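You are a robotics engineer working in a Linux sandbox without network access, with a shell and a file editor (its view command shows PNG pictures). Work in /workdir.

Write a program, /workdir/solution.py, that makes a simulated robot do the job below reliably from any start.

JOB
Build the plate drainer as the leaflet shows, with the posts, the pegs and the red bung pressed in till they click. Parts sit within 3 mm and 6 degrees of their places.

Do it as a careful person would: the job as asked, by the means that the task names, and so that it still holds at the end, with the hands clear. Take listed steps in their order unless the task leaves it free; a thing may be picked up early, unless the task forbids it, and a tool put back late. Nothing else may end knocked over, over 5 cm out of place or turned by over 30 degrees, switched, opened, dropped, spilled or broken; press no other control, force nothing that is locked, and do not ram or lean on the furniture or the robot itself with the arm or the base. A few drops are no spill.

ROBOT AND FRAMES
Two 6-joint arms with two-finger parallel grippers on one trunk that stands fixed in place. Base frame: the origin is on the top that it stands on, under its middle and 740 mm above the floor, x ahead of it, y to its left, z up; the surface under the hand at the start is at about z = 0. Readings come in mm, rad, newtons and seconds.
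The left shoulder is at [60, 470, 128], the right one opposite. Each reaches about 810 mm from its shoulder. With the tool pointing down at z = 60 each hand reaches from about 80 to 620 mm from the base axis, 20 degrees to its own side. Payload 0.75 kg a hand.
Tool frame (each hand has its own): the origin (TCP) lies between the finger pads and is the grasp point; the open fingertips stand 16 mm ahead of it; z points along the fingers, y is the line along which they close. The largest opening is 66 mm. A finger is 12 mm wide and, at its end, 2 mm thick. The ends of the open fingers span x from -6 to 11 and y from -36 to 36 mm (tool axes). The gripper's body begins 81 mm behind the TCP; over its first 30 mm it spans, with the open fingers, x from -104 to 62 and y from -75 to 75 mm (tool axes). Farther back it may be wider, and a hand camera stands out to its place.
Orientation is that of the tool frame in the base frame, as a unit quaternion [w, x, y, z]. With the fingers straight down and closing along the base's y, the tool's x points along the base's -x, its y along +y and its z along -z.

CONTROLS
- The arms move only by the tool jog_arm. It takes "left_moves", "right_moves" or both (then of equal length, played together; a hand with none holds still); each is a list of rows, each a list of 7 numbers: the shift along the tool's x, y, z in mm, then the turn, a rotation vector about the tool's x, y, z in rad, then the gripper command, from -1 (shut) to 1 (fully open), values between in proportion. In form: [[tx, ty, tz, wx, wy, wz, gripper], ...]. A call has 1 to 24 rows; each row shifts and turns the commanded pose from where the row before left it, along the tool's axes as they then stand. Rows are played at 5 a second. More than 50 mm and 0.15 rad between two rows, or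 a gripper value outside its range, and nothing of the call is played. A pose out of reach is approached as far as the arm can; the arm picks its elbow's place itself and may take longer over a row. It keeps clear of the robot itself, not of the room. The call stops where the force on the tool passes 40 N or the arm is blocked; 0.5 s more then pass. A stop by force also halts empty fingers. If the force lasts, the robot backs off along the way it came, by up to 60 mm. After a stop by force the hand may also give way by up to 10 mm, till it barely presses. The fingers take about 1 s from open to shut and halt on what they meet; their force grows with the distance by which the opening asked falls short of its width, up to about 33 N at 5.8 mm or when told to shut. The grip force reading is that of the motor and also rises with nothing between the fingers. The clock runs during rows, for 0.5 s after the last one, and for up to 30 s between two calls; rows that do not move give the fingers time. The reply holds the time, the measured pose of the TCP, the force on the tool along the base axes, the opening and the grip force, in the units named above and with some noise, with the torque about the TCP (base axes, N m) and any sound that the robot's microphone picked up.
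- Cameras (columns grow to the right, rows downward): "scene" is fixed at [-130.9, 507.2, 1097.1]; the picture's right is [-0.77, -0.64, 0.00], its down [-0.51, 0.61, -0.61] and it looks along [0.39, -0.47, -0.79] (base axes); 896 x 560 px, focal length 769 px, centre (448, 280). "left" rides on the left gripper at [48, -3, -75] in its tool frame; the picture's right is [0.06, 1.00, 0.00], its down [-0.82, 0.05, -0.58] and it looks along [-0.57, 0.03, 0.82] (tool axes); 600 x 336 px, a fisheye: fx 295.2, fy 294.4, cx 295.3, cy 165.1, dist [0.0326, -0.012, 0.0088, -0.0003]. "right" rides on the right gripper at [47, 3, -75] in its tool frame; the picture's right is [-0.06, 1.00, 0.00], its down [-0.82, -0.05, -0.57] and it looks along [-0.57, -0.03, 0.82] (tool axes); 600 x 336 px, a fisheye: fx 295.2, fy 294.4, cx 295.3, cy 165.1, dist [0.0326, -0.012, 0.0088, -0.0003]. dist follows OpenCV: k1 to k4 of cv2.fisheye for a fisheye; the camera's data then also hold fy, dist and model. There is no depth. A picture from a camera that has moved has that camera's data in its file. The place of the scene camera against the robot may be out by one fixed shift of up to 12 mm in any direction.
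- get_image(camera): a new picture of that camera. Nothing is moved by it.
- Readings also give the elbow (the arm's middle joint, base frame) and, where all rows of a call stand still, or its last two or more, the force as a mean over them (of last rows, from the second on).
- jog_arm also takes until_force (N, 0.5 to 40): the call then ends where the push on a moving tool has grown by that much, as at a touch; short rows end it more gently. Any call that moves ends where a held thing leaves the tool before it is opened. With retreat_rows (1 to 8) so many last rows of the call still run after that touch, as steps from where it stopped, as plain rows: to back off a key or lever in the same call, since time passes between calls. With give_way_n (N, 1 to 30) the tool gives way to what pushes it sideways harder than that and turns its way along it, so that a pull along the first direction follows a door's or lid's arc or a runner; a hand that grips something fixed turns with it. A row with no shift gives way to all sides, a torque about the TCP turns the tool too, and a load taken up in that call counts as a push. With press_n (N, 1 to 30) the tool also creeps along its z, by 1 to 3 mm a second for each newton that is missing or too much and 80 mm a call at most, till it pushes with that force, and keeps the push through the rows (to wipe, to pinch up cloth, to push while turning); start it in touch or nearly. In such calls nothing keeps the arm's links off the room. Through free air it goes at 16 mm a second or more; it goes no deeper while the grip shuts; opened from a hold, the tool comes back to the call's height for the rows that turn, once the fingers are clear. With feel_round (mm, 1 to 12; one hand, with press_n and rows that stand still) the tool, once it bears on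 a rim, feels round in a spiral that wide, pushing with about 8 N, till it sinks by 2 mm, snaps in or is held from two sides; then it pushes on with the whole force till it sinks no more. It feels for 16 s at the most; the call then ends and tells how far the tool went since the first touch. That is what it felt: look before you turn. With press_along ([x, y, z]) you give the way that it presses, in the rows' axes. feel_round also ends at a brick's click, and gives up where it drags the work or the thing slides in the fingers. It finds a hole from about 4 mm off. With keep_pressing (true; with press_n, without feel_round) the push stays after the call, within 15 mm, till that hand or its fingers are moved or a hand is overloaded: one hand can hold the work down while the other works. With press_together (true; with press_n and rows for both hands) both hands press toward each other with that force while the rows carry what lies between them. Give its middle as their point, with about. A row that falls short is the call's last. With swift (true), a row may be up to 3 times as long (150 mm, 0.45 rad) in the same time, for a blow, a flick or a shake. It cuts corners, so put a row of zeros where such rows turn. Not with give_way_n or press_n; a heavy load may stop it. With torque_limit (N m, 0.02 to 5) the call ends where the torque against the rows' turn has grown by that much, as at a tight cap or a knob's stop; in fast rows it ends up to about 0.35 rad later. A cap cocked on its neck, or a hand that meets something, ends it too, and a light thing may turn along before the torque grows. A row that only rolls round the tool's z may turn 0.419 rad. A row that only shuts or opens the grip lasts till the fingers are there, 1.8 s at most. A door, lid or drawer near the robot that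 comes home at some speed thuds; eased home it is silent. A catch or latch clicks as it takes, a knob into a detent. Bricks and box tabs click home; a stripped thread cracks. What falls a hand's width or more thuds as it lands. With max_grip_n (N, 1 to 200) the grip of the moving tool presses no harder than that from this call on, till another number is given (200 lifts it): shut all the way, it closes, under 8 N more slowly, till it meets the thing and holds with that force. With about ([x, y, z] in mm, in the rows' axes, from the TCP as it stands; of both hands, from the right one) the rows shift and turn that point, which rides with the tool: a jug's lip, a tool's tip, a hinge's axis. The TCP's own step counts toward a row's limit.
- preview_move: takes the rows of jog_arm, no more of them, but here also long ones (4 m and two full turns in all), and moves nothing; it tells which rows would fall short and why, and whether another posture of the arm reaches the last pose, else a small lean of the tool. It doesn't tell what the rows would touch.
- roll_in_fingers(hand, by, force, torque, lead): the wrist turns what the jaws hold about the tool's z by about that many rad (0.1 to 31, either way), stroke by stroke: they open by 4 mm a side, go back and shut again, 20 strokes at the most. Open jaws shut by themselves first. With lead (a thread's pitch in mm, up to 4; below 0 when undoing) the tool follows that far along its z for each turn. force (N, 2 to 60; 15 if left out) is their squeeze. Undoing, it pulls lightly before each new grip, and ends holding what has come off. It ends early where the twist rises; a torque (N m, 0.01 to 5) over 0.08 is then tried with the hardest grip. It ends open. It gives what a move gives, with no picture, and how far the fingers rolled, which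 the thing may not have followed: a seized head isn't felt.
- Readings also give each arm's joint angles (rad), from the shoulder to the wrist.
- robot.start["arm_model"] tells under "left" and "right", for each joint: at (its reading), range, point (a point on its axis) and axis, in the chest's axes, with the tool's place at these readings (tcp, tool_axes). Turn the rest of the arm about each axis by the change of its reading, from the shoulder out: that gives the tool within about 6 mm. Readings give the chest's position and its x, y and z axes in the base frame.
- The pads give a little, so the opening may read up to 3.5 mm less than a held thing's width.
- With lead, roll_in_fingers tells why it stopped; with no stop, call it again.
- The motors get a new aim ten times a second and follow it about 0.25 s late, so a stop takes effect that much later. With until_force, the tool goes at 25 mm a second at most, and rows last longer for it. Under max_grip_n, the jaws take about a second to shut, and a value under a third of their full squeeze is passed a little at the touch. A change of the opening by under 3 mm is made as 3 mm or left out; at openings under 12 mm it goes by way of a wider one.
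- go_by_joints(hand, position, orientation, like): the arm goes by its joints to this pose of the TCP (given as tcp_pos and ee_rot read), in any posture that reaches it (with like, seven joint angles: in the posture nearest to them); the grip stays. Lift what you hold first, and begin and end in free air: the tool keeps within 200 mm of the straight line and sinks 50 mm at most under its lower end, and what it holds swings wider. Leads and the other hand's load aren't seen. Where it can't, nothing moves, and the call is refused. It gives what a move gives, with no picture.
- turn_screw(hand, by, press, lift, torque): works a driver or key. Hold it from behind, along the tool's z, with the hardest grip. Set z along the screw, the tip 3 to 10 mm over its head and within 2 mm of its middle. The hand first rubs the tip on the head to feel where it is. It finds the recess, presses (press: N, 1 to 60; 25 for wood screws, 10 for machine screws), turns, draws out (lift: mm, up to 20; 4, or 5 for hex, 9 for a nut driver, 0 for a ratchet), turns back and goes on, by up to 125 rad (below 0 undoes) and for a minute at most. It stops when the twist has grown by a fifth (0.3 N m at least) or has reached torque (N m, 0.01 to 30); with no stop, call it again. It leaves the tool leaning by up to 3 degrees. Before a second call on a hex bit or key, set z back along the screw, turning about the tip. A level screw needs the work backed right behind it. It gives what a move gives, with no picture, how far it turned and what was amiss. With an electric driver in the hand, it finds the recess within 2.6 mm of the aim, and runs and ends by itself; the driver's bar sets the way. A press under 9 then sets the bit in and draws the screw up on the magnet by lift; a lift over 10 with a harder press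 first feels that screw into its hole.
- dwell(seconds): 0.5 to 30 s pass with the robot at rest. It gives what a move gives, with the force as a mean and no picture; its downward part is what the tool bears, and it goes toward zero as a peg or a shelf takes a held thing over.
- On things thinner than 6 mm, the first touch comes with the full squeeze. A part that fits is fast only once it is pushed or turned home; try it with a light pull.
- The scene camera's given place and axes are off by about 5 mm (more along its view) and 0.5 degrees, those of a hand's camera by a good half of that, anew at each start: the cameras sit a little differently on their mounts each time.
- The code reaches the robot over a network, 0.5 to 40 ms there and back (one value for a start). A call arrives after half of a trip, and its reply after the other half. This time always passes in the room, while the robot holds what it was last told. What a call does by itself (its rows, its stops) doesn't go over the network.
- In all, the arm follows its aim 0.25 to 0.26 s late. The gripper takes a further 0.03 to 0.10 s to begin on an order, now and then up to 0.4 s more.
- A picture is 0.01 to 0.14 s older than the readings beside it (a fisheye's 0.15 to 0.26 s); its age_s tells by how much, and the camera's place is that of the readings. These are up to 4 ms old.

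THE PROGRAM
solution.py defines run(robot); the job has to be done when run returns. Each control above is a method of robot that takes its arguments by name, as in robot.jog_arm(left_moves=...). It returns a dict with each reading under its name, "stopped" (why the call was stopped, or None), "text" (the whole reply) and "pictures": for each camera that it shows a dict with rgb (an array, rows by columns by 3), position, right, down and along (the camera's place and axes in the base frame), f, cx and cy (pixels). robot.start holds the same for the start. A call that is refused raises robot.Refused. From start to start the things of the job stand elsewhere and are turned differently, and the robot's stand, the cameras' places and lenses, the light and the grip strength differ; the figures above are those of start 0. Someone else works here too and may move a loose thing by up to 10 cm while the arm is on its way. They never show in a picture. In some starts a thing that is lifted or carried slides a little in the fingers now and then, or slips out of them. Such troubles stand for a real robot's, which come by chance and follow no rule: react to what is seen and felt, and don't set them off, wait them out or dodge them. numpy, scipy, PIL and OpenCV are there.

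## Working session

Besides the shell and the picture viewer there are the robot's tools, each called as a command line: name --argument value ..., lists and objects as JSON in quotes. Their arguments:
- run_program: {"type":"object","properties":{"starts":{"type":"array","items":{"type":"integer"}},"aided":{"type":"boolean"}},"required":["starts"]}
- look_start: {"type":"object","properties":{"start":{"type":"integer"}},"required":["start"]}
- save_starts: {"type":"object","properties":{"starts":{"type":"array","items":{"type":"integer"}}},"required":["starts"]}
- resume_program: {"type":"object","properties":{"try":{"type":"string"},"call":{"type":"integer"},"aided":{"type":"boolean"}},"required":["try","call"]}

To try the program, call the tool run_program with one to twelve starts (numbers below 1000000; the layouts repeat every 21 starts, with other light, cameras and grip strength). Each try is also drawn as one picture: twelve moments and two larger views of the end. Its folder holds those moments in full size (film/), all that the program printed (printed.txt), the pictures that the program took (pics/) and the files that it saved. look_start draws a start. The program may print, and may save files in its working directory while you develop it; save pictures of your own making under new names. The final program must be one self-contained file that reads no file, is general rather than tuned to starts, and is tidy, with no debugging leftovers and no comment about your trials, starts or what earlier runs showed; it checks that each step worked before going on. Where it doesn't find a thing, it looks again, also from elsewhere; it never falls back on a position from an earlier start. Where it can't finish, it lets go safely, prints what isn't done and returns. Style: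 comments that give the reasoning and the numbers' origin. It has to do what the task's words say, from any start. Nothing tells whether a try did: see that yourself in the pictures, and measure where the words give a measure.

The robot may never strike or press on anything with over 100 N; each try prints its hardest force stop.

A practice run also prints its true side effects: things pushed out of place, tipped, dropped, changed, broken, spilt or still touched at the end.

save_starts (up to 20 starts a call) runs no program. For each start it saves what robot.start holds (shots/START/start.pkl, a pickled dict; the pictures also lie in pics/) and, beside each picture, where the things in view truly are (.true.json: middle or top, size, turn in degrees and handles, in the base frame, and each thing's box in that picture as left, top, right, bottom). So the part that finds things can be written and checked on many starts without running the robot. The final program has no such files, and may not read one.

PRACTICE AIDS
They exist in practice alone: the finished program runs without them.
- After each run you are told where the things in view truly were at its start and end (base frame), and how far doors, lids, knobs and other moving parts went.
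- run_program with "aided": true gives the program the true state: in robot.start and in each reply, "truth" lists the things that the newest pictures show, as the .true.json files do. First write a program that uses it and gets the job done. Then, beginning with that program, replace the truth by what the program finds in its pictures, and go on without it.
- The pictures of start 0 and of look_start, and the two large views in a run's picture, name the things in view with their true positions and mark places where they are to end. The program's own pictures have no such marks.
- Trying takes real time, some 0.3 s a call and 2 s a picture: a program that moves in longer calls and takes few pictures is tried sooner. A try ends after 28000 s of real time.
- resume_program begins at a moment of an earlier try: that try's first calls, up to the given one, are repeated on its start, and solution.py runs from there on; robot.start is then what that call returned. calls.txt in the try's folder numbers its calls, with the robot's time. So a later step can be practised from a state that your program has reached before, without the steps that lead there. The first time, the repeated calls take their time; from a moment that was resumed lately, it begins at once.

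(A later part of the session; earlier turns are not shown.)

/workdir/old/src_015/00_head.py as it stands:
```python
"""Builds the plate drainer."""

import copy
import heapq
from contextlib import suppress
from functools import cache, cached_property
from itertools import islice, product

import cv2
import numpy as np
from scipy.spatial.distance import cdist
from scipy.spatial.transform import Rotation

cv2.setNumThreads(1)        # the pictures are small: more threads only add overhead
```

```bash
cd /workdir; cat src/00_head.py src/10_geometry.py src/35_hand.py src/40_parts.py
```

```text
"""Builds the plate drainer."""

import copy
from contextlib import suppress
from functools import cache, cached_property, partial
from itertools import chain, islice, product

import cv2
import numpy as np
from scipy.ndimage import gaussian_filter
from scipy.spatial.distance import cdist
from scipy.spatial.transform import Rotation

cv2.setNumThreads(1)        # the pictures are small: more threads only add overhead

# ---------------------------------------------------------------------------------------------
# Geometry. Lengths are in mm, angles in rad; a pose is a 4 x 4 matrix.
# ---------------------------------------------------------------------------------------------

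X, Y, Z = np.eye(3)
IDENTITY = np.eye(4)
DEG = np.pi / 180


def unit(v):
    v = np.asarray(v, float)
    return v / np.maximum(np.linalg.norm(v, axis=-1, keepdims=True), 1e-12)


def dots(a, b):
    return np.einsum("...i,...i->...", a, b)


def cross(a, b):
    """As np.cross, which is slow on small arrays."""
    return a[..., [1, 2, 0]] * b[..., [2, 0, 1]] - a[..., [2, 0, 1]] * b[..., [1, 2, 0]]


def rotation(vector):
    return cv2.Rodrigues(np.array(vector, float))[0]


def rotation_vector(matrix):
    return Rotation.from_matrix(matrix).as_rotvec()


def pose(position=(0, 0, 0), axes=np.eye(3)):
    result = IDENTITY.copy()
    result[:3, :3], result[:3, 3] = axes, position
    return result


def shift(x=0.0, y=0.0, z=0.0):
    return pose((x, y, z))


def spin(axis, angle):
    return pose(axes=rotation(np.asarray(axis) * angle))


def nudge(six):
    """The pose given by a shift and a rotation vector."""
    return pose(six[:3], rotation(six[3:]))


def six_of(t):
    return np.r_[t[:3, 3], rotation_vector(t[:3, :3])]


def inverse(t):
    return pose(-t[:3, :3].T @ t[:3, 3], t[:3, :3].T)


def moved(t, points):
    return np.asarray(points, float) @ t[:3, :3].T + t[:3, 3]


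def moved_balls(t, balls):
    return np.concatenate([moved(t, balls[:, :3]), balls[:, 3:]], 1)


def carry(t):
    """The matrix that restates a small nudge made in frame t in the frame that t is given in."""
    result = np.zeros((6, 6))
    result[:3, :3] = result[3:, 3:] = t[:3, :3]
    result[:3, 3:] = np.cross(t[:3, 3], t[:3, :3].T).T
    return result


def heading(t):
    return np.arctan2(t[1, 0], t[0, 0])


def on_table(x, y, yaw, z=0.0):
    return shift(x, y, z) @ spin(Z, yaw)


def pointing(yaw=0.0, pitch=0.0, roll=0.0):
    """Tool axes, from degrees. At zero the fingers point down and the camera looks ahead (+x);
    pitch swings the fingers ahead, roll to the left, and yaw then turns it all to the left."""
    return rotation(Z * yaw * DEG) @ rotation(-Y * pitch * DEG) @ rotation(X * roll * DEG) @ np.diag([-1.0, 1, -1])


def tilt(t):
    return np.arccos(np.clip(t[2, 2], -1, 1))


def wrap(angle, period=2 * np.pi):
    return (angle + period / 2) % period - period / 2


def spread(mm, degrees):
    """A covariance of a pose from standard deviations (one number or three for each kind)."""
    return np.diag(np.r_[np.ones(3) * mm, np.ones(3) * degrees * DEG] ** 2)


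# ---------------------------------------------------------------------------------------------
# The gripper, in the tool's frame. A finger's points are given from the plane of its pad.
# ---------------------------------------------------------------------------------------------

OPEN = 66.0
PAD_X, TIP_Z = 3.5, 16.0        # the middle of the fingertips' ends
# Two convex bodies that together cover a finger as its camera sees it: blade and knuckle.
FINGER_BODIES = [
    np.array([(8.5, 0, 16), (-1, 0, 16), (8.8, 2.5, 16), (21, 32, -47), (-28, 7.5, -57), (-22, 45, -57), (15, 8, -57)]),
    np.array([(x, y, z) for y in (6, 26) for x, z in ((29, -52), (26, -46), (18, -46), (24, -62), (10, -70))])]


def finger_outline(gap):
    """The three edges of each fingertip that stand out dark against the room."""
    s, to_camera = Shape(), np.array([0.5, 0, -0.9])
    for side in (1, -1):
        mirror, pad = np.array([1, side, 1]), side * gap / 2 * Y
        for a, b, inward in (((8.8, 3.1, 14.9), (14.9, 18, -16.9), -Z), ((7.8, -0.1, 15.9), (-0.7, -0.1, 15.9), Y),
                             ((-0.7, -0.1, 15.9), (-20.7, 5.5, -36.9), Y)):
            s.add(*s.between(a * mirror + pad, b * mirror + pad, 1.5), to_camera, -to_camera - inward * mirror, 0, DARK)
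    return s


@cache
def hand_balls(gap):
    """Balls (x, y, z, radius) that fill the gripper, for keeping it off things."""
    balls = []
    for z in (14.5, 12, 9, 5, 0, -7, -16, -27, -40, -54):
        back = TIP_Z - z
        inner, outer = 0.1 * max(back - 10, 0), 2.5 + 0.42 * back
        radius, half = (outer - inner) / 2, 4.5 + 0.34 * back
        for x in np.linspace(radius - half, half - radius, max(2, int(half / radius) + 1)):
            balls += [(x + PAD_X - 0.03 * back, side * (gap / 2 + inner + radius), z, radius) for side in (1, -1)]
    balls += [(x, y, -94, 15) for x in (-12, 12) for y in range(-60, 61, 15)]           # the fingers' slide
    balls += [(0, 0, z, 34) for z in (-115, -145, -175, -200)]                           # motor and wrist
    balls += [(50, 0, -80, 15), (34, 0, -95, 15)]                                        # camera
    balls += [(-50, 0, -140, 22), (-82, 0, -116, 28), (-90, 0, -140, 30)]                # bracket
    return np.array(balls)


# ---------------------------------------------------------------------------------------------
# The kit. Dimensions were measured on close-up pictures. Each part's origin is the middle of
# its foot. The base's x runs from the drain to the caddy, its y toward the pegs.
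# ---------------------------------------------------------------------------------------------

FLOOR = 6.0                                                     # the base's inner floor
HOOP_XS = [-96.0 + 26 * i for i in range(6)]
LEG, HOOP_TOP = 45.0, 93.0                                      # half the span; the top bar's axis
PEG_SOCKETS = [(70.0, 48.0), (108.0, 48.0)]
CORNERS = [(-134.0, 84.0), (-134.0, -84.0), (134.0, 84.0), (134.0, -84.0)]
DRAIN = (-128.0, 0.0)
FENCE = (90.0, -32.0)


def base_shape():
    s = Shape()
    s.frame(150, 100, 19.7, Z, 1, BLUISH, step=7)
    s.frame(147.1, 97.1, 19.7, Z, -1, BRIGHT, step=7)
    s.frame(150, 100, 0, -Z, 1, BLUISH, step=9)
    s.solid_walls(150, 100, 3, 20)
    s.solid_box((-150, -100, 0), (150, 100, FLOOR))
    s.frame(32.8, 39.8, 21.7, Z, 1, BRIGHT, FENCE)
    s.frame(30.1, 37.1, 21.7, Z, -1, BRIGHT, FENCE)
    s.solid_walls(33, 40, 3, 22, FENCE)
    for x in HOOP_XS[:5]:
        for side in (1, -1):
            s.line((x + 13 + side * 1.15, -55, 11), (x + 13 + side * 1.15, 55, 11), Z, side * X, BRIGHT, 12)
    # Sockets: place, height, outer radius, bore's radius. Each bore has a chamfer 1.1 mm deep.
    sockets = ([(x, y, 32, 7.4, 2.8) for x in HOOP_XS for y in (LEG, -LEG)] + [(*DRAIN, 16, 11.5, 7.1)]
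               + [(*p, 26, 8.4, 4.1) for p in PEG_SOCKETS] + [(*p, 28, 10.5, 6.0) for p in CORNERS])
    for x, y, top, outer, bore in sockets:
        s.ring((x, y, top), outer, (0, 1), (1, 0), BRIGHT)
        s.ring((x, y, top - 1.1), bore, (-1, 1), (-1, 0), BRIGHT, 12)
        s.outline((x, y, FLOOR + 1), (x, y, top - 2), outer, ANY, 6)
        s.solid_bar((x, y, 0), (x, y, top - 1.6), outer)
    return s


def stand_shape():
    """The wooden stand that the hoops and the divider come in; its origin is under the hoops."""
    s = Shape()
    s.box(106.2, 56.2, 0, 32, ANY, (-14.7, 0), 7)
    for side in (1, -1):
        s.box(2.6, 26.9, 32, 52, ANY, (-105 + side * 5.3, 0))
    return s


def block_shape():
    """The wooden block that the posts and the pegs come in."""
    s = Shape()
    s.box(65, 38, 0, 23, ANY)
    return s


def hoop_shape():
    s, bend = Shape(), np.linspace(0, np.pi / 2, 5)
    half = np.vstack([(0, LEG + 0.2, 0), (0, LEG - 17.8, HOOP_TOP - 18) + 18 * np.c_[0 * bend, np.cos(bend), np.sin(bend)]])
    wire = np.vstack([half, half[::-1] * (1, -1, 1)])
    for a, b in zip(wire, wire[1:]):
        s.outline(a, b, 2.3, ANY)
        s.solid_bar(a, b, 2.5)
    for side in (1, -1):
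        s.ring((0, side * (LEG + 0.2), 0), 2.1, (0, -1), (1, 0), ANY, 8)
    return s


def divider_shape():
    s, half = Shape(), np.array([(0, 25.3, 0), (0, 25.3, 82.5), (0, 13.1, 97.9)])
    rim = np.vstack([half, half[::-1] * (1, -1, 1), half[:1]])
    for a, b in zip(rim, rim[1:]):
        for side in (1, -1):
            s.line(a + side * 1.9 * X, b + side * 1.9 * X, side * X, np.cross(b - a, X), YELLOWISH, 3)
    for y, z in ((25.3, 82.5), (21.2, 87.6), (17.2, 92.8), (13.1, 97.9)):
        s.solid_box((-1.9, -y, 0), (1.9, y, z))
    return s


def caddy_shape():
    s = Shape()
    s.frame(28.8, 35.8, 84.7, Z, 1, GREENISH, step=3)
    s.frame(26.2, 33.2, 84.7, Z, -1, BRIGHT, step=3)
    s.frame(28.8, 35.8, 0, -Z, 1, GREENISH, step=4)
    s.upright_edges(28.8, 35.8, 1, 84, GREENISH)
    s.solid_walls(28.8, 35.8, 2.6, 84.7)
    s.solid_box((-28.8, -35.8, 0), (28.8, 35.8, 3))
    return s


def post_shape():
    s = Shape()
    s.drum(5.9, 0, 18, ANY, (1, 0), 3)          # spigot
    s.drum(7.95, 18, 88, ANY)
    s.drum(3.9, 88, 110, ANY, (0, 1), 3)        # pin
    return s


def peg_shape():
    s = Shape()
    s.drum(4, 0, 18, TEALISH, (1, 0), 3)        # spigot
    s.drum(6.05, 18, 112, TEALISH, (1, 0))
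    s.drum(8.4, 112, 122.5, TEALISH, (1, 1), 3)
    s.ring(126 * Z, 5, (0, 1), (1, 1), TEALISH, 12)
    s.solid_bar(122 * Z, 126 * Z, 5)
    return s


def bung_shape():
    s = Shape()
    s.drum(6.9, 0, 6.8, REDDISH, (1, 0), 2)     # plug
    s.drum(11, 6.8, 10, REDDISH, (1, 1), 1.5)   # flange
    s.drum(6.5, 10, 24, REDDISH, (0, 1), 3)     # knob
    return s


def rail_shape(half, cue):
    s, neck = Shape(), half - 7.8
    for side in (1, -1):
        eye = side * half * X
        for z, way in ((9.7, 1), (0, -1)):
            s.line((-neck, side * 6.15, z), (neck, side * 6.15, z), way * Z, side * Y, cue)
            s.ring(eye + z * Z, 9.85, (0, way), (1, 0), cue, 24, lambda out: out[:, 0] * side > -0.7)
        s.ring(eye + 9.7 * Z, 5.85, (0, 1), (-1, 1), cue)
        s.ring(eye + 8.3 * Z, 4.3, (-1, 1), (-1, 0), cue)
        s.outline(eye + Z, eye + 9 * Z, 9.85, cue, 3)
        s.solid_bar(eye, eye + 9.7 * Z, 9.85)
    s.solid_box((-neck, -6.15, 0), (neck, 6.15, 9.7))
    return s


def leaflet_shape():
    """A board 433 by 300 mm that leans back by 27 degrees; its origin is under its lower edge."""
    s, up = Shape(), np.array([138.0, 0, 267])
    face = np.cross(up, Y)
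    for a, b, out in ((-216 * Y, 216 * Y, -up), (up - 216 * Y, up + 216 * Y, up), (216 * Y, up + 216 * Y, Y),
                      (-216 * Y, up - 216 * Y, -Y)):
        s.line(a, b, face, unit(out) - 5 * unit(face), BRIGHT, 9)
    for share in np.linspace(0, 1, 15)[1:]:
        s.solid_box((up[0] * share - 5, -216, 0), (200, 216, up[2] * share))
    return s


def room_shape():
    """The table's far right corner, and the walls that stand 10 mm beyond its edges."""
    s = Shape()
    s.line((-560, 0, 0), (-10, 0, 0), Z, -5 * Z - Y, YELLOWISH, 9)
    s.line((0, 10, 0), (0, 900, 0), Z, -5 * Z + X, YELLOWISH, 9)
    s.solid_box((10, -2000, 0), (2000, 2000, 2000))
    s.solid_box((-2000, -2000, 0), (2000, -10, 2000))
    return s


def trunk_shape():
    """The camera's mast and the feet of both arms, in the base frame."""
    s = Shape()
    s.solid_bar(0 * Z, 75 * Z, 58)
    s.solid_bar(0 * Z, 900 * Z, 32)
    for side in (1, -1):
        foot = np.array([60, side * 470, 0])
        s.solid_bar(foot, foot + 20 * Z, 112)
        s.solid_bar(foot, foot + 85 * Z, 75)
    return s


class Grasp:
    """A way to hold a part: `point` lies between the pads, `depth` mm from their ends."""

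    def __init__(self, point, depth, width, yaw=0.0, pitch=0.0, roll=0.0, cost=0.0, spare=12.0, frame=IDENTITY):
        self.tool = frame @ pose(point, pointing(yaw, pitch, roll)) @ shift(-PAD_X, 0, depth - TIP_Z)
        self.width, self.cost = width, cost + (abs(pitch) + abs(roll)) / 30
        # Room for an error of some millimetres, but the fingers stay slim between neighbours.
        self.opening = min(width + spare, OPEN)


# Paints: the lowest and highest tints (see Photo.tints) against the table's wood, with a margin
# for shade and glare.
GREY = (0.2, -0.15, -1.2), (0.7, 0.1, 0.8)
BLACK = (0.16, -0.15, -3.0), (0.7, 0.1, -0.25)
WHITE = (0.15, -0.15, 0.1), (0.7, 0.1, 3.0)
BLUE = (0.62, -0.25, -3.0), (3.0, 0.1, 3.0)
TEAL = (0.5, 0.12, -3.0), (3.0, 0.55, 3.0)
GREEN = (-0.1, 0.28, -3.0), (0.65, 3.0, 3.0)
YELLOW = (-3.0, 0.15, -3.0), (-0.3, 3.0, 3.0)
RED = (-3.0, -3.0, -3.0), (0.2, -0.22, 3.0)


class Kind:
    """A sort of thing.

    turns: how many ways round it looks the same. tips: the points that must meet its seat.
    grasps: holds good enough to fit it. offers: more holds, good only for bringing it nearer.
    pinches: (point, direction, width) where fingers can shut on it however it has fallen.
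    presses: where the shut fingers bear on it, if it has to click. berth: extra room to give it.
    play: how far along its x and y it may miss its seat and still go in.
    slender: it skids or swings in the fingers if it is pushed against its seat's rim.
    """

    def __init__(self, name, shape, paint=None, turns=1, tips=((0, 0, 0),), grasps=(), offers=(), pinches=(),
                 presses=(), berth=0.0, play=(1.4, 1.4), slender=False):
        self.name, self.shape, self.paint, self.tips = name, shape, paint, np.array(tips, float)
        self.berth, self.play, self.slender = berth, play, slender
        self.turns = [spin(Z, 2 * np.pi * i / turns) for i in range(turns)]
        self.grasps, self.offers, self.pinches, self.presses = list(grasps), list(offers), list(pinches), list(presses)
        # A thing stands by itself if its foot is at least a third as wide as it is high.
        size = np.ptp(shape.bounds, axis=0)
        self.stands = 3 * size[:2].min() > size[2]
        # Points that show the paint: a little inside the edges, and low enough to have table behind.
        points = shape.samples[shape.samples[:, 2] < 130, :3]
        self.painted = 0.95 * points + 0.05 * shape.middle


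def tip_down(height, pitch, width):
    """A hold on an upright axis with the fingertips' lowest corner at a given height."""
    return Grasp((height + 4.75 * np.sin(pitch * DEG)) * Z, 0, width, pitch=pitch, spare=10)


def rail_kind(name, half, cue, paint):
    grasps = [Grasp((x * half, 0, 5), 3.2 - abs(pitch) / 16, 12.3, pitch=pitch, cost=abs(x) * 4)
              for x in (0, -0.25, 0.25, -0.5, 0.5) for pitch in (0, 12, 24, 36, -15, -30)]
    # Leaning sideways, the fingers pinch it across its corners: for a rail by a wall or far off.
    offers = [Grasp((x * half, 0, 5.2), 1.5 - abs(pitch) / 12, 13.5, 0, pitch, roll, abs(x) * 2, 6)
              for x in (0, -0.6, 0.6) for pitch in (0, 20, -20) for roll in (14, -14, 26, -26)]
    pinches = [((x * half, 0, 4.85), way, width) for x in (0, 0.35, 0.7) for way, width in ((Y, 12.3), (Z, 9.7))]
    return Kind(name, rail_shape(half, cue), paint, 2, [(half, 0, 0), (-half, 0, 0)], grasps, offers, pinches)


BASE = Kind("base", base_shape(), GREY)
STAND = Kind("stand", stand_shape())
BLOCK = Kind("block", block_shape())
LEAFLET = Kind("leaflet", leaflet_shape(), WHITE, berth=6)
ROOM = Kind("room", room_shape(), WHITE, berth=6)
TRUNK = Kind("trunk", trunk_shape(), BLACK, berth=6)
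BUNG = Kind("bung", bung_shape(), RED, 24, grasps=[tip_down(13.5, pitch, 13) for pitch in (0, 12, 24)],
            offers=[tip_down(13.5, pitch, 13) for pitch in (36, 48)],
            pinches=[(19 * Z, Y, 13), (8.4 * Z, Y, 22)],
            presses=[tip_down(10.5, pitch, 13) for pitch in (0, 12, 24)])
PEG = Kind("peg", peg_shape(), TEAL, 24,
           grasps=[Grasp(z * Z, 12, 12, pitch=pitch) for z, pitch in ((80, 0), (76, 12), (66, 22), (90, 42))]
           + [Grasp(117 * Z, 7, 16.8, pitch=pitch, cost=1.5) for pitch in (0, 15, 30)],
           pinches=[(z * Z, Y, 12) for z in (30, 60, 95)],
           presses=[tip_down(126, pitch, 0) for pitch in (0, 10)])
POST = Kind("post", post_shape(), None, 24,
            grasps=[Grasp(z * Z, 12, 16, pitch=pitch) for z, pitch in ((70, 0), (70, 12), (70, 24), (70, 36), (52, 44))],
            pinches=[(z * Z, Y, 16) for z in (28, 52, 78)],
            presses=[tip_down(88.5, pitch, 7.8) for pitch in (0, 12, 24, 36)])
# A round wire may be taken from the side as well, which lengthens the arm's reach and shows a leg.
HOOP = Kind("hoop", hoop_shape(), WHITE, 2, [(0, LEG, 0), (0, -LEG, 0)],
            [Grasp((0, y, HOOP_TOP), 9, 5, 90, pitch, side * roll) for y, pitch in ((-18, -4), (-10, -12))
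             for roll in (15, 27, 38, 48, 56) for side in (1, -1)],
            [Grasp((0, side * LEG, 58), 10, 5, 90, -side * pitch) for pitch in (55, 70, 85) for side in (1, -1)],
            [(point, rotation(wire * angle * DEG) @ X, 5) for angle in range(0, 180, 30)
             for point, wire in (((0, 15, HOOP_TOP), Y), ((0, LEG, 60), Z), ((0, LEG, 22), Z))], slender=True)
# With the hand leaning by some 20 degrees, its camera sights along the divider's edge into the groove.
DIVIDER = Kind("divider", divider_shape(), YELLOW, 2, [(0, 25, 0), (0, -25, 0)],
               [Grasp((0, -6, 90), 4, 3.8, 90, pitch, cost=abs(pitch - 20) / 12) for pitch in (-12, 0, 10, 20, 30)],
               [Grasp((0, side * 14, 48), 6, 3.8, 90, -side * pitch) for pitch in (55, 70, 85) for side in (1, -1)]
               + [Grasp(48 * Z, 10, 50.6, 0, pitch) for pitch in (60, 75)],
               [(z * Z, Y, 50.6) for z in (15, 48)] + [((0, y, z), X, 3.8) for y, z in ((0, 8), (18, 15), (18, 65), (0, 90))],
               play=(0.6, 1.0), slender=True)
CADDY = Kind("caddy", caddy_shape(), GREEN, 2, [(29, 36, 0), (-29, -36, 0), (29, -36, 0), (-29, 36, 0)],
             [Grasp((0, -12, 72), 8, 58, 90, pitch) for pitch in (0, -12, 15, -25, 30)]
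             + [Grasp((side * 27.5, -16, 77), 8, 2.6, 90, pitch, cost=0.8) for side in (1, -1) for pitch in (0, -12, 15, 30)]
             + [Grasp((-8, side * 34.5, 77), 8, 2.6, 0, pitch, cost=0.9) for side in (1, -1) for pitch in (0, -12, 15, 30)],
             pinches=[((0, y, z), X, 58) for y in (0, 22) for z in (14, 42, 70)]
             + [((x, 34.5, 79), Y, 2.6) for x in (-10, 10)] + [((27.5, y, 79), X, 2.6) for y in (-16, 16)])
LONG_RAIL = rail_kind("long rail", 134, BLUISH, BLUE)
SHORT_RAIL = rail_kind("short rail", 84, DARK, BLACK)

KIT = {BUNG: 1, HOOP: 6, PEG: 2, CADDY: 1, DIVIDER: 1, POST: 4, LONG_RAIL: 2, SHORT_RAIL: 2}
# How the parts come, nearest to the base first.
PACKED = {STAND: [(HOOP, shift(75 - 30 * i, 0, 4)) for i in range(6)] + [(DIVIDER, shift(-105, 0, 32))],
          BLOCK: [(PEG, shift(x, 20, 5)) for x in (0, 45)]
                 + [(POST, shift(x, y, 5)) for x, y in ((-45, 20), (-45, -20), (0, -20), (45, -20))]}
```

```bash
cd /workdir; cat src/75_bench.py src/77_survey.py
```

```text
# ---------------------------------------------------------------------------------------------
# The bench: both arms, the things found so far, and looking at them.
# ---------------------------------------------------------------------------------------------

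class Bench:
    # The line of sight, in the camera's frame, through the middle of the band above the fingers.
    SIGHT = unit((0, -0.3, 1))

    def __init__(self, robot):
        self.left, self.right = self.arms = Arm(robot, "left"), Arm(robot, "right")
        self.chart, self.things = Chart(self.arms), [Thing(TRUNK, np.eye(4))]

    def add(self, kind, seat, doubt, holder=None):
        thing = Thing(kind, seat, holder)
        self.things.append(thing)
        self.chart.enter(thing, doubt)
        return thing

    @property
    def known(self):
        return [thing for thing in self.things if not thing.root.lost]

    def all(self, kind):
        return [thing for thing in self.things if thing.kind is kind]

    def contents(self, holder):
        return [thing for thing in self.things if thing.holder is holder]

    def other(self, arm):
        return self.right if arm is self.left else self.left

    def load(self, arm):
        return load(max(arm.gap, arm.opening), *self.contents(arm))

    def space(self, arm, *skip, other_angles=None, other_gap=None):
        other = self.other(arm)
        # A holder that is lost can't be far, so its last place is still kept clear of.
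        things = [thing for thing in self.things if thing not in skip and thing.holder is not arm
                  and (not thing.root.lost or self.contents(thing.root))]
        angles = other.angles if other_angles is None else other_angles
        return Space(arm, things, other.balls(angles, load(other_gap or other.gap)))

    def travel(self, arm, goal):
        """Go to a posture, round whatever is in the way."""
        for want, speed in ((FAR, 200), (FAR / 2, 60)) if arm.ease(goal) > -0.09 else ():
            route = self.space(arm).route(goal, self.load(arm), want)
            if route:
                return arm.follow(route, speed)
        raise Trouble(f"the {arm.side} arm finds no free way")

    def parking(self, arm):
        """A posture high on an arm's own side, out of the other's way."""
        side = 1 if arm is self.left else -1
        return arm.solve(pose((290, side * 370, 270), pointing(-side * 25)))

    def park(self, arm):
        if effort(arm.angles, self.parking(arm)) > 0.1:
            self.travel(arm, self.parking(arm))

    def viewpoints(self, arm, target, distance, pitches=(-10, 10, 28, 45), rolls=(0,), berth=0.0):
        """Postures from which a point is in plain view, the nearest first."""
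        space, in_hand, options = self.space(arm), self.load(arm), []
        for yaw, pitch, roll in product(range(-180, 180, 20), pitches, rolls):
            axes = pointing(yaw, pitch, roll)
            tool = pose(target - axes @ moved(arm.mount, self.SIGHT * distance), axes)
            rough = arm.posture(tool)
            if arm.ease(rough) > 0:
                options.append((effort(arm.angles, rough) + strain(rough) + abs(pitch - 10) / 100, tool, rough))
        for _, tool, rough in sorted(options, key=lambda option: option[0]):
            angles = arm.solve(tool, rough)
            if arm.ease(angles) > 0 and space.clearance(angles, in_hand, FAR + 4) > FAR + 3:
                if space.between(arm.balls(angles, in_hand), space.other_arm) > berth:
                    yield angles

    def whole(self, thing):
        """A thing's shape with all that is fast in it, and the things that this stands for."""
        shape, members = thing.kind.shape, [member for member in self.contents(thing) if member.fast]
        for member in members:
            shape = shape.plus(member.kind.shape, member.seat)
        return shape, [thing] + members

    def in_front(self, photo, members):
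        """Everything else that may hide edges in a picture, the other arm included."""
        back, other, body = inverse(photo.camera), self.other(photo.arm), Shape()
        balls = other.balls(other.angles, load(other.gap))
        body.bars = np.c_[balls[:, :3] - balls[:, 3:] * Z, balls[:, :3] + balls[:, 3:] * Z, balls[:, 3] + 1]
        return [(body, back)] + [(thing.kind.shape, back @ thing.place) for thing in self.known if thing not in members]

    def measure(self, photo, thing):
        shape, members = self.whole(thing)
        return photo.search(shape, *self.chart.guess(photo, thing), self.in_front(photo, members))

    def see(self, photo, thing, least=0.5):
        """Correct the chart by a thing's edges. Returns whether it showed; None if it is out of view."""
        fit = self.measure(photo, thing)
        if fit.count < max(20, len(thing.kind.shape.samples) / 16):
            return None
        return bool(fit.support >= least) and self.chart.absorb(photo, thing, fit)


# ---------------------------------------------------------------------------------------------
# The survey: finding the things, the walls and the arms' errors.
# ---------------------------------------------------------------------------------------------

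class Surveyor(Bench):
    # High over the table and between the shoulders, where nothing that stands on it can be met:
    # the tool's position, then its yaw and pitch. Together they show all that the arms can reach.
    OVERVIEWS = {"right": [((200, -240, 290), (10, -22)), ((270, -240, 310), (5, -3)), ((330, -250, 340), (0, 13)),
                           ((290, -330, 320), (-75, 5)), ((250, -130, 300), (70, 0))],
                 "left": [((200, 160, 270), (-10, -20)), ((260, 150, 290), (-5, -2)), ((320, 150, 320), (0, 14)),
                          ((290, 260, 310), (60, 8)), ((260, 100, 300), (-75, 5))]}
    NOWHERE = shift(x=-1000)        # where things are charted till they are found

    def overview(self, swing=0.0):
        photos = []
        for arm in self.right, self.left:
            self.park(self.other(arm))
            for position, (yaw, pitch) in self.OVERVIEWS[arm.side]:
                with suppress(Trouble):
                    self.travel(arm, arm.solve(pose(position, pointing(yaw + swing, pitch))))
                    photos.append(arm.photograph())
        return photos

    def close_up(self, arm, point, distance, unlike=(), rolls=(0,)):
        """A picture of a point from a posture unlike some earlier pictures', or None."""
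        self.park(self.other(arm))
        fresh = (angles for angles in self.viewpoints(arm, point, distance, rolls=rolls)
                 if all(photo.arm is not arm or np.linalg.norm((angles - photo.angles) * (1, 1, 1, 1, 1, 0.5)) > 0.75
                        for photo in unlike))
        for angles in islice(fresh, 3):
            with suppress(Trouble):
                self.travel(arm, angles)
                return arm.photograph()
        return None

    def arm_by(self, point):
        """The arm to look at a point with: an empty one, and of those the nearer."""
        return min(self.arms, key=lambda arm: (len(self.contents(arm)), abs(arm.chain.points[0, 1] - point[1])))

    def sightings(self, thing, photos):
        """Where the paints of a thing, or of what it holds, suggest that it stands: (photo, pose)."""
        shape, members = self.whole(thing)
        bodies, (low, high) = {}, shape.bounds + [[-12], [12]]
        for member in members:
            if member.kind.paint:
                points = moved(inverse(thing.place) @ member.place, member.kind.painted)
                bodies[member.kind.paint] = np.vstack([bodies.get(member.kind.paint, points[:0]), points])
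        corners = np.array([(low[0], low[1], 0), (high[0], low[1], 0), (high[0], high[1], 0), (low[0], high[1], 0)])
        halo = np.vstack([Shape.between(a, b, sum(high[:2] - low[:2]) / 14)[0] for a, b in zip(corners, np.roll(corners, 1, 0))])
        swing = 0.25 if thing.kind is LEAFLET else np.pi       # a leaflet faces its reader
        found = [(score, photo, place) for photo in photos
                 for score, place in photo.scan(inverse(photo.camera), bodies, halo, photo.arm.wood, swing)]
        found = sorted((f for f in found if f[0] > 0.1 and self.vacant(thing, f[2])), key=lambda f: -f[0])
        return [f[1:] for f in found[:6]]

    def vacant(self, thing, place):
        """Whether a thing could stand at a place, going by the others known."""
        middle = np.array([[*moved(place, thing.kind.shape.middle)[:2], 3, 0]])
        return all(other.kind.shape.gap(moved_balls(inverse(other.place), middle), 9) > 8
                   for other in self.known if other.root is not thing)

    def find(self, thing, photos):
        """Look for a thing anywhere on the table in some pictures, and chart it."""
        def put(place, mm, degrees):
            thing.seat = on_table(*place[:2, 3], heading(place))
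            self.chart.enter(thing, flat(mm, degrees))

        candidates, last = [], thing.seat
        for photo, place in self.sightings(thing, photos):
            # Paint alone doesn't tell which way round these stand.
            for turn in {BASE: (0, 180), BLOCK: (0, 180), CADDY: (0, 30, 60, 90, 120, 150)}.get(thing.kind, (0,)):
                put(place @ spin(Z, turn * DEG), 8, 10 if thing.kind is CADDY else 5)
                fit = self.measure(photo, thing)
                if fit.support > 0.5 and fit.count >= 20:
                    candidates.append((fit, photo))
            if any(fit.support > 0.7 and fit.count >= 60 for fit, _ in candidates):
                break
        for fit, photo in sorted(candidates, key=lambda candidate: -candidate[0].merit):
            put(photo.camera @ fit.place, 100, 30)
            if self.chart.absorb(photo, thing, fit):
                for other in photos:
                    if other is not photo:
                        self.see(other, thing)
                thing.lost = False
                return True
        thing.seat = last
        return False

    def find_room(self, photos):
        """The table ends where its wood gives way to the paler walls along a whole line."""
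        xs, ys = np.arange(180, 1000, 3.0), np.arange(400, -900, -3.0)
        grid, blueness = np.dstack(np.meshgrid(xs, ys, 0, indexing="ij")), np.full((len(xs), len(ys)), np.nan)
        for photo in photos:
            seen = moved(inverse(photo.camera), grid)
            pixels = photo.project(seen).astype(np.float32)
            tint = cv2.remap(photo.tints[..., 0], pixels, None, cv2.INTER_LINEAR) - photo.arm.wood[0]
            # A spot that looks like wood from anywhere is wood; from elsewhere it may be hidden.
            blueness = np.fmin(blueness, np.where(photo.shows(pixels) & (np.linalg.norm(seen, axis=2) < 750), tint, np.nan))

        def edge(lines, places):
            level = np.array([np.nanpercentile(line, 12) if np.isfinite(line).sum() > 40 else np.nan
                              for line in np.clip(lines, -0.03, 0.2)])
            steps = [level[i + 2:i + 12].min() - level[i - 8:i - 1].max() for i in range(8, len(level) - 12)]
            return places[8 + np.nanargmax(steps)]

        beyond_arm = ys < self.right.chain.points[0, 1]
        right = edge(blueness.T[beyond_arm], ys[beyond_arm])
        room = self.add(ROOM, on_table(edge(blueness[:, ys > right], xs), right, 0), flat(5, 1.5))
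        for photo in photos:
            self.see(photo, room, 0.3)

    def expect(self, kind):
        """Chart a thing that has yet to be found, with what comes packed in it."""
        thing = self.add(kind, self.NOWHERE, flat(100, 30))
        thing.lost = True
        for part, seat in PACKED.get(kind, ()):
            self.add(part, seat, spread(0.2, 0.3), thing).fast = True
        return thing

    def heaps(self, part, photos, spot):
        """Rough poses for a part that may lie any way up near a spot: where most pictures show its paint."""
        paint, shape, size, cell = part.kind.paint or GREY, part.kind.shape, (120, 120, 54), 3.0
        unlike = [thing for thing in self.known if thing.kind is not LEAFLET and thing.kind.paint != paint
                  and not (paint in (WHITE, GREY) and thing.kind in (HOOP, POST, ROOM))]
        corner, volume = np.r_[spot[:2] - cell * size[0] / 2, -2 * cell], 0
        voxels = corner + cell * (np.indices(size).reshape(3, -1).T + 0.5)
        for photo in photos:
            stain, back = photo.stain(paint, photo.arm.wood, self.in_front(photo, unlike)), inverse(photo.camera)[None]
            volume += stain[photo.cells(back[:, :3, :3], back[:, :3, 3], voxels, 2, (0, 0), photo.size // 2)][0] / len(photos)
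        # One picture alone stains a whole cone of space; the cube favours what several agree on.
        volume = np.pad((volume ** 3).reshape(size)[1:-1, 1:-1, 1:-1], 1)
        maps, random = {blur: gaussian_filter(volume, blur) for blur in (0.7, 1.5, 3)}, np.random.default_rng(0)
        points = random.choice(shape.balls[:, :3], 48) - shape.middle
        turns, weights = Rotation.from_quat(random.normal(size=(30000, 4))), maps[0.7].ravel() ** 4 + 1e-30
        middles = random.choice(voxels, len(turns), p=weights / weights.sum()) - turns.apply(random.choice(points, len(turns)))

        def scores(draws, blur):
            at = points @ Rotation.from_rotvec(draws[:, 3:]).as_matrix().transpose(0, 2, 1) + 100 * draws[:, None, :3]
            return maps[blur][tuple(np.clip((at - corner) // cell, 0, np.array(size) - 1).astype(int).T)].mean(0)

        best = climb(np.c_[middles / 100, turns.as_rotvec()], scores, np.repeat([100, shape.radius], 3),
                     [(3, 0, 30, 40)] + [(3, 9, 30, 30)] * 3 + [(1.5, 5, 20, 20)] * 3 + [(0.7, 2, 15, 8)] * 3)
        return [pose(100 * draw[:3], rotation(draw[3:])) @ spin(X, flip) @ shift(*-shape.middle)
                for draw, score in zip(best, scores(best, 0.7)) if score > 0.2 for flip in (0, np.pi)]

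    def rummage(self, thing, photos, guesses, doubt):
        """Chart a thing at whichever of some rough poses the edges in several pictures agree on."""
        def put(place):
            thing.seat = place
            self.chart.enter(thing, doubt)

        trials = []
        for place in guesses:
            put(place)
            merits = np.array([self.measure(photo, thing).merit for photo in photos])
            trials.append((np.maximum(merits, 0).sum(), place, np.argsort(-merits)))
        for _, place, order in sorted(trials, key=lambda trial: -trial[0])[:3]:
            put(place)
            if sum(bool(self.see(photos[i], thing)) for i in order) >= 2:
                return True
        return False

    def hunt(self, thing):
        """Look for a thing that is lost: round its last place, if it had one, then everywhere."""
        last, shape = thing.place, thing.kind.shape
        spots, middle = [np.array([x, y, 0.0]) for x in (140, 340, 540) for y in range(300, -600, -200)], moved(last, shape.middle)
        if middle[0] > -500:
            spots = [middle * (1, 1, 0)] + sorted(spots, key=lambda spot: np.linalg.norm(spot - middle))
        for spot in spots:
            thing.lost, photos = True, []
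            for distance in (330, 300, 360, 280):
                photo = self.close_up(self.arm_by(spot), spot + 30 * Z, distance, photos, (-15, 0, 15))
                photos += [photo] * (photo is not None)
            if thing.kind.grasps:
                lever = carry(shift(*shape.middle))
                rough = self.heaps(thing, photos, spot), lever @ spread(4, 6 / shape.radius / DEG) @ lever.T
            else:
                rough = [last @ spin(Z, turn * DEG) for turn in (0, 25, -25) if spot is spots[0]], flat(45, 10)
            if photos and (self.rummage(thing, photos, *rough) or self.find(thing, photos)) and self.confirm(thing, photos):
                thing.lost = False
                return self.square(thing)
        thing.seat, thing.lost = last, True
        raise Missing(f"the {thing.kind.name} can't be found")

    def square(self, thing):
        """Of the poses in which a thing looks the same, chart the handiest: a rail face up, a rod's y level."""
        turn, up = IDENTITY, thing.place[2, :3]
        if thing.kind in (LONG_RAIL, SHORT_RAIL) and up[2] < 0:
            turn = shift(z=2 * thing.kind.shape.middle[2]) @ spin(X, np.pi)
        elif len(thing.kind.turns) > 2:
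            turn = spin(Z, np.arctan2(up[1], up[0]))
        thing.seat = thing.seat @ turn
        self.chart.enter(thing, spread(2, 2))

    def confirm(self, thing, unlike=()):
        """Check from close by that a thing is where the chart has it, and what it seemed."""
        photos, middle = list(unlike), moved(thing.place, self.whole(thing)[0].middle)
        for distance in (240, 300, 200):
            photo = self.close_up(self.arm_by(middle), middle, distance, photos)
            if photo and self.see(photo, thing, 0.52):
                return True
            photos += [photo] * (photo is not None)
        return False

    def calibrate(self, base):
        """Pictures of the base from varied postures pin down the errors of each arm."""
        for arm, further in (self.left, 40), (self.right, 0):
            photos = []
            for x, distance in (0, 290), (-40, 260), (40, 300), (0, 240):
                point = moved(base.place, (x if arm is self.right else -60, 0, 16))
                photo = self.close_up(arm, point, distance + further, photos, rolls=(-22, 0, 22))
                if photo and self.see(photo, base):
                    photos.append(photo)

    def survey(self):
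        for arm in self.arms:
            arm.find_fingers()
        base = self.expect(BASE)
        for swing in (0, 20, -20):
            photos = self.overview(swing)
            if self.find(base, photos):
                break
        else:
            raise Trouble("the base can't be found")
        self.find_room(photos)
        for kind in (LEAFLET, LEAFLET, STAND, BLOCK, CADDY, BUNG, LONG_RAIL, LONG_RAIL, SHORT_RAIL, SHORT_RAIL):
            self.find(self.expect(kind), photos)
        self.calibrate(base)
        for thing in self.things:
            if thing.holder is None and thing.kind not in (TRUNK, ROOM, LEAFLET, BASE) and (thing.lost or not self.confirm(thing)):
                with suppress(Missing):
                    self.hunt(thing)
        return base
```

```bash
cd /workdir; cat src/80_handling.py
```

```text
# ---------------------------------------------------------------------------------------------
# Handling: taking a part, fitting it and pressing it home.
# ---------------------------------------------------------------------------------------------

class Seat:
    """Where a part belongs: a pose on a holder, `depth` mm below its mouth and `throat` mm below its narrows."""

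    def __init__(self, kind, holder, where, depth, throat=None):
        self.kind, self.holder, self.where, self.depth, self.throat = kind, holder, where, depth, throat or depth

    @property
    def place(self):
        return self.holder.place @ self.where

    def misfit(self, part):
        """How far the part's tips are from their places, sideways and upward, and its tilt."""
        off = inverse(self.place) @ part.place
        tips = min((moved(off @ turn, self.kind.tips) - self.kind.tips for turn in self.kind.turns),
                   key=lambda miss: abs(miss).max())
        return np.hypot(tips[:, 0], tips[:, 1]).max(), tips[:, 2].max(), tilt(off)


class Handler(Surveyor):
    CLEAR = 20.0                # parts are carried this far above what they stand in
    PADS = [(PAD_X, 0, 10)]     # the point of the hand that a grasp has to get right

    def jostle(self, thing, mm):
        """Allow for a thing that stands on a level face having been pushed a little."""
        lever = carry(pose(axes=thing.place[:3, :3].T))
        self.chart.loosen(thing, lever @ flat(mm, mm / 3) @ lever.T)

    @staticmethod
    def slip(part, mm):
        """The covariance of a held part's sliding between the pads, and turning about its grasp."""
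        lever = carry(inverse(part.seat) @ shift(PAD_X, 0, 8))
        about_x = 1.5 if part.kind is HOOP else 0.15      # a round wire rolls between the pads
        return lever @ spread(np.array([1, 0.1, 1]) * mm, np.array([about_x, 1.5, 0.15]) * mm) @ lever.T

    def track(self, thing, photos):
        """Measure a thing and what it stands in, which may have been pushed. Returns those that showed."""
        root = thing.root
        # The wider the search, the likelier a fit by chance, so the more support is asked for.
        for mm, least in (1.5, 0.45), (10, 0.55):
            if root.holder:
                self.chart.loosen(root, self.slip(root, mm / 2))
            else:
                self.jostle(root, mm)
            shown = [(each, self.see(photo, each, least)) for each in dict.fromkeys([root, thing]) for photo in photos]
            if any(verdict for _, verdict in shown) or all(verdict is None for _, verdict in shown):
                break
        return {each for each, verdict in shown if verdict}

    def verify(self, thing):
        """A poor view proves nothing, so a thing counts as lost only after a look from close by."""
        if thing.root.holder:
            raise Trouble(f"the {thing.kind.name} does not show in the hand")
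        if not self.confirm(thing):
            self.lose(thing, "is not where it was seen")

    @staticmethod
    def lose(thing, how):
        thing.holder, thing.seat, thing.lost, thing.fast = None, thing.place, True, False
        raise Trouble(f"the {thing.kind.name} {how}")

    def holds(self, arm, part, place, rise, grasps):
        """Those of the grasps that work on the part if it stands at a place: {grasp: (cost, turn)}."""
        space, found = self.space(arm, part, other_angles=self.parking(self.other(arm))), {}
        for grasp in grasps:
            for cost, turn in space.visits(place, part.kind, grasp, inverse(grasp.tool), rise)[:1]:
                found[grasp] = grasp.cost + cost, turn
        return found

    def rise(self, part):
        """How far a part has to be lifted to be clear of what it stands in or lies among."""
        if isinstance(part.holder, Thing):
            return self.CLEAR + {HOOP: 28, DIVIDER: 20 if part.holder.kind is STAND else 82}.get(part.kind, 20)
        balls = moved_balls(part.place, part.kind.shape.balls)
        space = Space(self.right, [thing for thing in self.known if thing is not part and not thing.kind.berth], None)
        return self.CLEAR + max([10] + [up for up in range(10, 130, 5) if space.gap(balls + (0, 0, up, 0), 4) < 4])

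    def reach_for(self, arm, part, grasp, turn):
        """Bring the open hand to a grasp on a part, which is measured anew from close by."""
        def goal(back):
            return part.place @ turn @ grasp.tool @ shift(z=-back)

        arm.open_to(grasp.opening)
        for _ in range(3):
            self.travel(arm, arm.solve(goal(STANDOFF)))
            if not self.track(part, [arm.photograph()]):
                self.verify(part.root)
                self.park(self.other(arm))
                self.travel(arm, arm.solve(goal(STANDOFF)))
            if np.linalg.norm(pose_error(goal(STANDOFF), arm.place)[:3]) < 8:
                break
        arm.go(goal(18), speed=100)
        for back in (9, 3.5, 0.5, 0, 0):
            arm.creep(goal(back), self.PADS)
            if np.linalg.norm(moved(arm.place, self.PADS) - moved(goal(0), self.PADS)) < 1.2:
                break
        return six_of(inverse(goal(0)) @ arm.place)

    @staticmethod
    def grips(arm):
        """Whether the fingers are shut on the part. The pads give, so the gap reads up to 3.5 mm less."""
        return max(arm.grasp.width - 4.5, 0.7) < arm.gap < arm.grasp.width + 2.5

    def pick(self, arm, part, grasp, turn):
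        """Take a part from where it stands, or from the other hand."""
        other, source, rise = self.other(arm), part.root, self.rise(part)
        handed = part.holder is other
        if not handed:
            self.park(other)
        miss, arm.grasp = self.reach_for(arm, part, grasp, turn), grasp
        arm.open_to(0)
        if not self.grips(arm):
            self.withdraw(arm)
            self.chart.loosen(part, spread(1.5, 2))
            self.verify(part)
            raise Trouble(f"the {part.kind.name} did not come between the fingers")
        # The pads centre and square the part, but leave it as it was in their own plane.
        part.holder, part.seat = arm, inverse(grasp.tool @ nudge(miss * (1, 0, 1, 0, 1, 0)))
        part.fast, part.taken = False, True
        self.chart.enter(part, spread(0.5, 0.7) + self.slip(part, 1.5))
        if handed:
            self.withdraw(other)
            self.park(other)
        else:
            arm.go(shift(z=rise) @ arm.place, speed=60)
        if source is not part:
            self.jostle(source, 2)

    @staticmethod
    def withdraw(arm):
        arm.open_to(arm.grasp.opening)
        arm.go(arm.place @ shift(z=-STANDOFF), speed=80)

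    def watch(self, part, unlike=()):
        """Put the free hand where its camera best tells the places of the held part's tips."""
        arm, watcher = part.holder, self.other(part.holder)
        alike = self.all(LEAFLET) + self.all(ROOM) if part.kind.paint == WHITE else []

        def promise(hand, angles):
            photo = hand.imagine(angles)
            back = inverse(photo.camera)
            return photo.promise(part.kind.shape, back @ part.place, self.in_front(photo, [part]),
                                 [(thing.kind.shape, back @ thing.place) for thing in alike])

        # A hand sees what it holds foreshortened and in its own shadow, so that counts for little.
        known = np.linalg.inv(spread(0.5, 0.7) + self.slip(part, 3)) + 0.02 * promise(arm, arm.angles)
        levers = np.vstack([carry(shift(*-tip))[:3] / np.c_[[*part.kind.play, 3]] for tip in part.kind.tips])

        def blur(angles):
            view = inverse(watcher.imagine(angles).camera) @ part.place
            error = np.linalg.inv(0.3 * promise(watcher, angles) + np.linalg.inv(spread(50, 50)))
            error = np.linalg.inv(known + np.linalg.inv(error + Chart.bias(part.kind.shape, view)))
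            return np.trace(levers @ error @ levers.T) * 10 ** sum(effort(angles, old) < 0.4 for old in unlike)

        middle = moved(part.place, np.minimum(part.kind.shape.middle, 25))
        options = [angles for distance in (190, 250, 330, 440)
                   for angles in islice(self.viewpoints(watcher, middle, distance, (25, 40, 52, 64), berth=45), 0, 28, 2)]
        for angles in sorted(options, key=blur)[:3]:
            with suppress(Trouble):
                self.travel(watcher, angles)
                break
        return watcher.angles

    def sight(self, part, photos, slip):
        """Measure a held part that may have slid by about `slip` mm. Returns whether the first picture showed it."""
        before = self.chart.covariance.copy()
        for mm, least in (slip, 0.45), (5, 0.48), (10, 0.55):
            self.chart.loosen(part, self.slip(part, mm))
            if self.see(photos[0], part, least):
                for photo in photos[1:]:
                    self.see(photo, part, 0.45)
                return True
        self.chart.covariance = before
        return False

    def line_up(self, part, seat, goal, viewpoints):
        """Bring the held part to a pose over its seat, by both cameras. Returns whether they saw it."""
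        arm, there = part.holder, False
        if seat.holder.holder:
            self.jostle(seat.holder, 0.5)
        for _ in range(4):
            self.check_grip(part)
            photos = [self.other(arm).photograph(), arm.photograph()]
            there, seen = self.track(seat.holder, photos) or there, self.sight(part, photos, 1)
            if not (there and seen):
                viewpoints.append(self.watch(part, viewpoints))
                continue
            tips = moved(part.seat, part.kind.tips)
            if abs(moved(arm.place, tips) - moved(goal(), tips))[:, :2].max() < 4:
                break
            arm.go(goal(), speed=60)
        if not there:
            self.lose(seat.holder.root, "is not where it was seen")
        return seen

    def lower(self, part, goal, seat, stop):
        """Lead the part's tips into a seat and on to `stop`. Returns where they got to, in the part's axes.

        All steps go downward, so that the joints' friction, and with it the force read in free
        air, stays the same from one to the next: up to 4.5 N, while a touch reads 5.5 N or more.
        """
        arm, tips = part.holder, moved(part.seat, part.kind.tips)

        def miss():
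            return moved(inverse(goal(0) @ part.seat) @ arm.place, tips) - part.kind.tips

        arm.prime(goal(seat.depth))
        for above in (13, 9, 6.5, 4.5, 3.2, 2.2, 1.5):
            if above < miss()[:, 2].mean() - seat.depth - 1 or above < 5:
                arm.creep(goal(seat.depth + above), tips)
            if (above < 5 and abs(miss()[:, :2]).max() < 0.5) or (above < 7 and arm.push > 6):
                break
        height = min(miss()[:, 2].mean(), seat.depth + 3)
        while height > stop:
            free, height = miss().mean(0), max(height - (2 if height > seat.throat - 2 else 6), stop)
            arm.creep(goal(height), tips)
            now = miss().mean(0)
            # The wrist is soft: a part that bears on the rim is pushed aside before much force shows.
            if part.kind.slender and now[2] > seat.throat - 10 and (arm.push > 5.5 or np.hypot(*now[:2]) > 3):
                return np.r_[free[:2], seat.depth]
            if arm.push > 6 and height > stop:
                # A chamfer may yet lead it in; aiming deeper instead would push it aside.
                self.press(arm, 12, 2.5)
                height = miss()[:, 2].mean()
                if now[2] - height < 1.2 or arm.clicked:
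                    return np.r_[free[:2], now[2]]
        return miss().mean(0)

    @staticmethod
    def press(arm, most, travel):
        """Push down till a click, till so many newtons, or till the tool has sunk by `travel`."""
        reference = arm.place
        for _ in range(12):
            if arm.clicked or arm.push > most - 1 or reference[2, 3] - arm.place[2, 3] > travel:
                break
            arm.bear_down(reference, min(6, most + 1 - arm.push))
        # Take the load off before the fingers open, or the hand would drop as they do.
        for _ in range(3):
            if arm.push > 6:
                arm.bear_down(reference, 3 - arm.push)

    @staticmethod
    def likeliest(misses, play):
        """Where to aim. The pictures are good to about 0.8 mm, and the spots round a miss are less
        likely; but the arm's steps scatter as much, so one miss proves little."""
        spots = np.mgrid[-4:4.1:0.2, -4:4.1:0.2].transpose(1, 2, 0)
        odds = 1 / (1 + dots(spots, spots) / 4) ** 3
        for miss in misses:
            odds *= 1 - 0.75 * np.exp(-(((spots - miss) / play) ** 4).sum(2))
        return spots.reshape(-1, 2)[cv2.GaussianBlur(odds, (0, 0), 0.8 / 0.2).argmax()]

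    def way_in(self, part, seat):
        """Which way round the held part is best brought to a seat, or None if the hand can't get there."""
        arm = part.holder
        space = self.space(arm, other_angles=self.parking(self.other(arm)))
        visits = space.visits(seat.place, part.kind, arm.grasp, part.seat, seat.depth + self.CLEAR)
        return visits[0][1] if visits else None

    def fit(self, part, seat, turn):
        """Put the held part into its seat and let go of it. Returns whether it clicked."""
        arm, kind, misses, aim = part.holder, part.kind, [], np.zeros(2)

        def goal(height=seat.depth + 14):
            return seat.place @ turn @ shift(*aim, height) @ inverse(part.seat)

        self.park(self.other(arm))
        self.travel(arm, arm.solve(goal(seat.depth + self.CLEAR)))
        viewpoints, arm.clicked = [], False
        for attempt in range(12):
            if attempt % 3 == 0:
                viewpoints.append(self.watch(part, viewpoints))
            aim = self.likeliest(misses, kind.play)
            seen = self.line_up(part, seat, goal, viewpoints)
            try:
                *aside, height = self.lower(part, goal, seat, min(6, seat.depth - 3) if kind.presses else -1.5)
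                misses.append(aim + aside)
                if height < max(seat.throat - 4, 8):
                    self.press(arm, *((33, 13) if kind.presses else (12, height - 0.7)))
                    # A part can also swing aside in the fingers, which the readings wouldn't tell.
                    if arm.clicked or not seen or self.shows_in(part, seat, seat.depth - 3 if kind.presses else 4):
                        break
            except Trouble:
                self.check_grip(part)
            arm.go(shift(z=goal(seat.depth + 16)[2, 3] - arm.place[2, 3]) @ arm.place, speed=60)
            self.chart.loosen(part, self.slip(part, 1.5))
        else:
            raise Trouble(f"the {kind.name} does not go in")
        part.holder, part.seat = seat.holder, seat.where @ turn
        self.chart.enter(part, spread(0.2, 0.3) if arm.clicked else spread((0.7, 0.7, 3), 1.2))
        self.withdraw(arm)
        return arm.clicked

    def shows_in(self, part, seat, height):
        """Whether new pictures show the held part in line with its seat, and at most so high above it."""
        photos = [self.other(part.holder).photograph(), part.holder.photograph()]
        self.track(seat.holder, photos)
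        # Beside a socket a tip is 10 mm off or more, beside the divider's groove 6 mm.
        return self.sight(part, photos, 2) and (np.array(seat.misfit(part)[:2]) < (2 + 2 * min(part.kind.play), height)).all()

    def check_grip(self, part):
        """If the fingers shut on nothing, chart the part as lost and give up the step."""
        part.holder.open_to(0)
        if part.holder.gap < 0.7:
            self.lose(part, "slipped out of the fingers")

    def set_down(self, part, place):
        """Put the held part on the table and let go of it."""
        arm = part.holder

        def goal(height):
            return shift(z=height) @ place @ inverse(part.seat)

        self.travel(arm, arm.solve(goal(self.CLEAR + 10)))
        self.sight(part, [arm.photograph()], 1)
        arm.go(goal(14), speed=60)
        for height in (9, 6, 3.5, 1.5, 0, -1.5, -3):
            arm.creep(goal(height), self.PADS)
            if height < 6 and arm.push > 5.5:
                break
        part.holder, part.seat = None, part.place
        if part.kind.stands and tilt(part.place) < 10 * DEG:
            part.seat = on_table(*part.place[:2, 3], heading(part.place))
        else:
            part.lost = True        # there is no telling how it will come to rest
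        self.chart.enter(part, flat(2, 3))
        self.withdraw(arm)

    def press_home(self, part):
        """Bear on a part that stands in its socket with the fingers' ends. Returns whether it clicked."""
        options = [(cost, arm, grasp, turn) for arm in self.arms
                   for grasp, (cost, turn) in self.holds(arm, part, part.place, 0, part.kind.presses).items()]
        if not options:
            raise Trouble(f"the {part.kind.name} can't be reached to be pressed")
        _, arm, arm.grasp, turn = min(options, key=lambda option: option[0])
        self.park(self.other(arm))
        self.reach_for(arm, part, arm.grasp, turn)
        arm.open_to(0)
        arm.clicked = False
        with suppress(Trouble):
            self.press(arm, 36, 16)
        self.withdraw(arm)
        return arm.clicked

    def inspect(self, part, seat):
        """Measure a part that has been let go of against its seat."""
        if part not in self.track(part, [arm.photograph() for arm in self.arms]):
            self.chart.loosen(part, spread(2, 4))
            self.verify(part)
        return seat.misfit(part)
```

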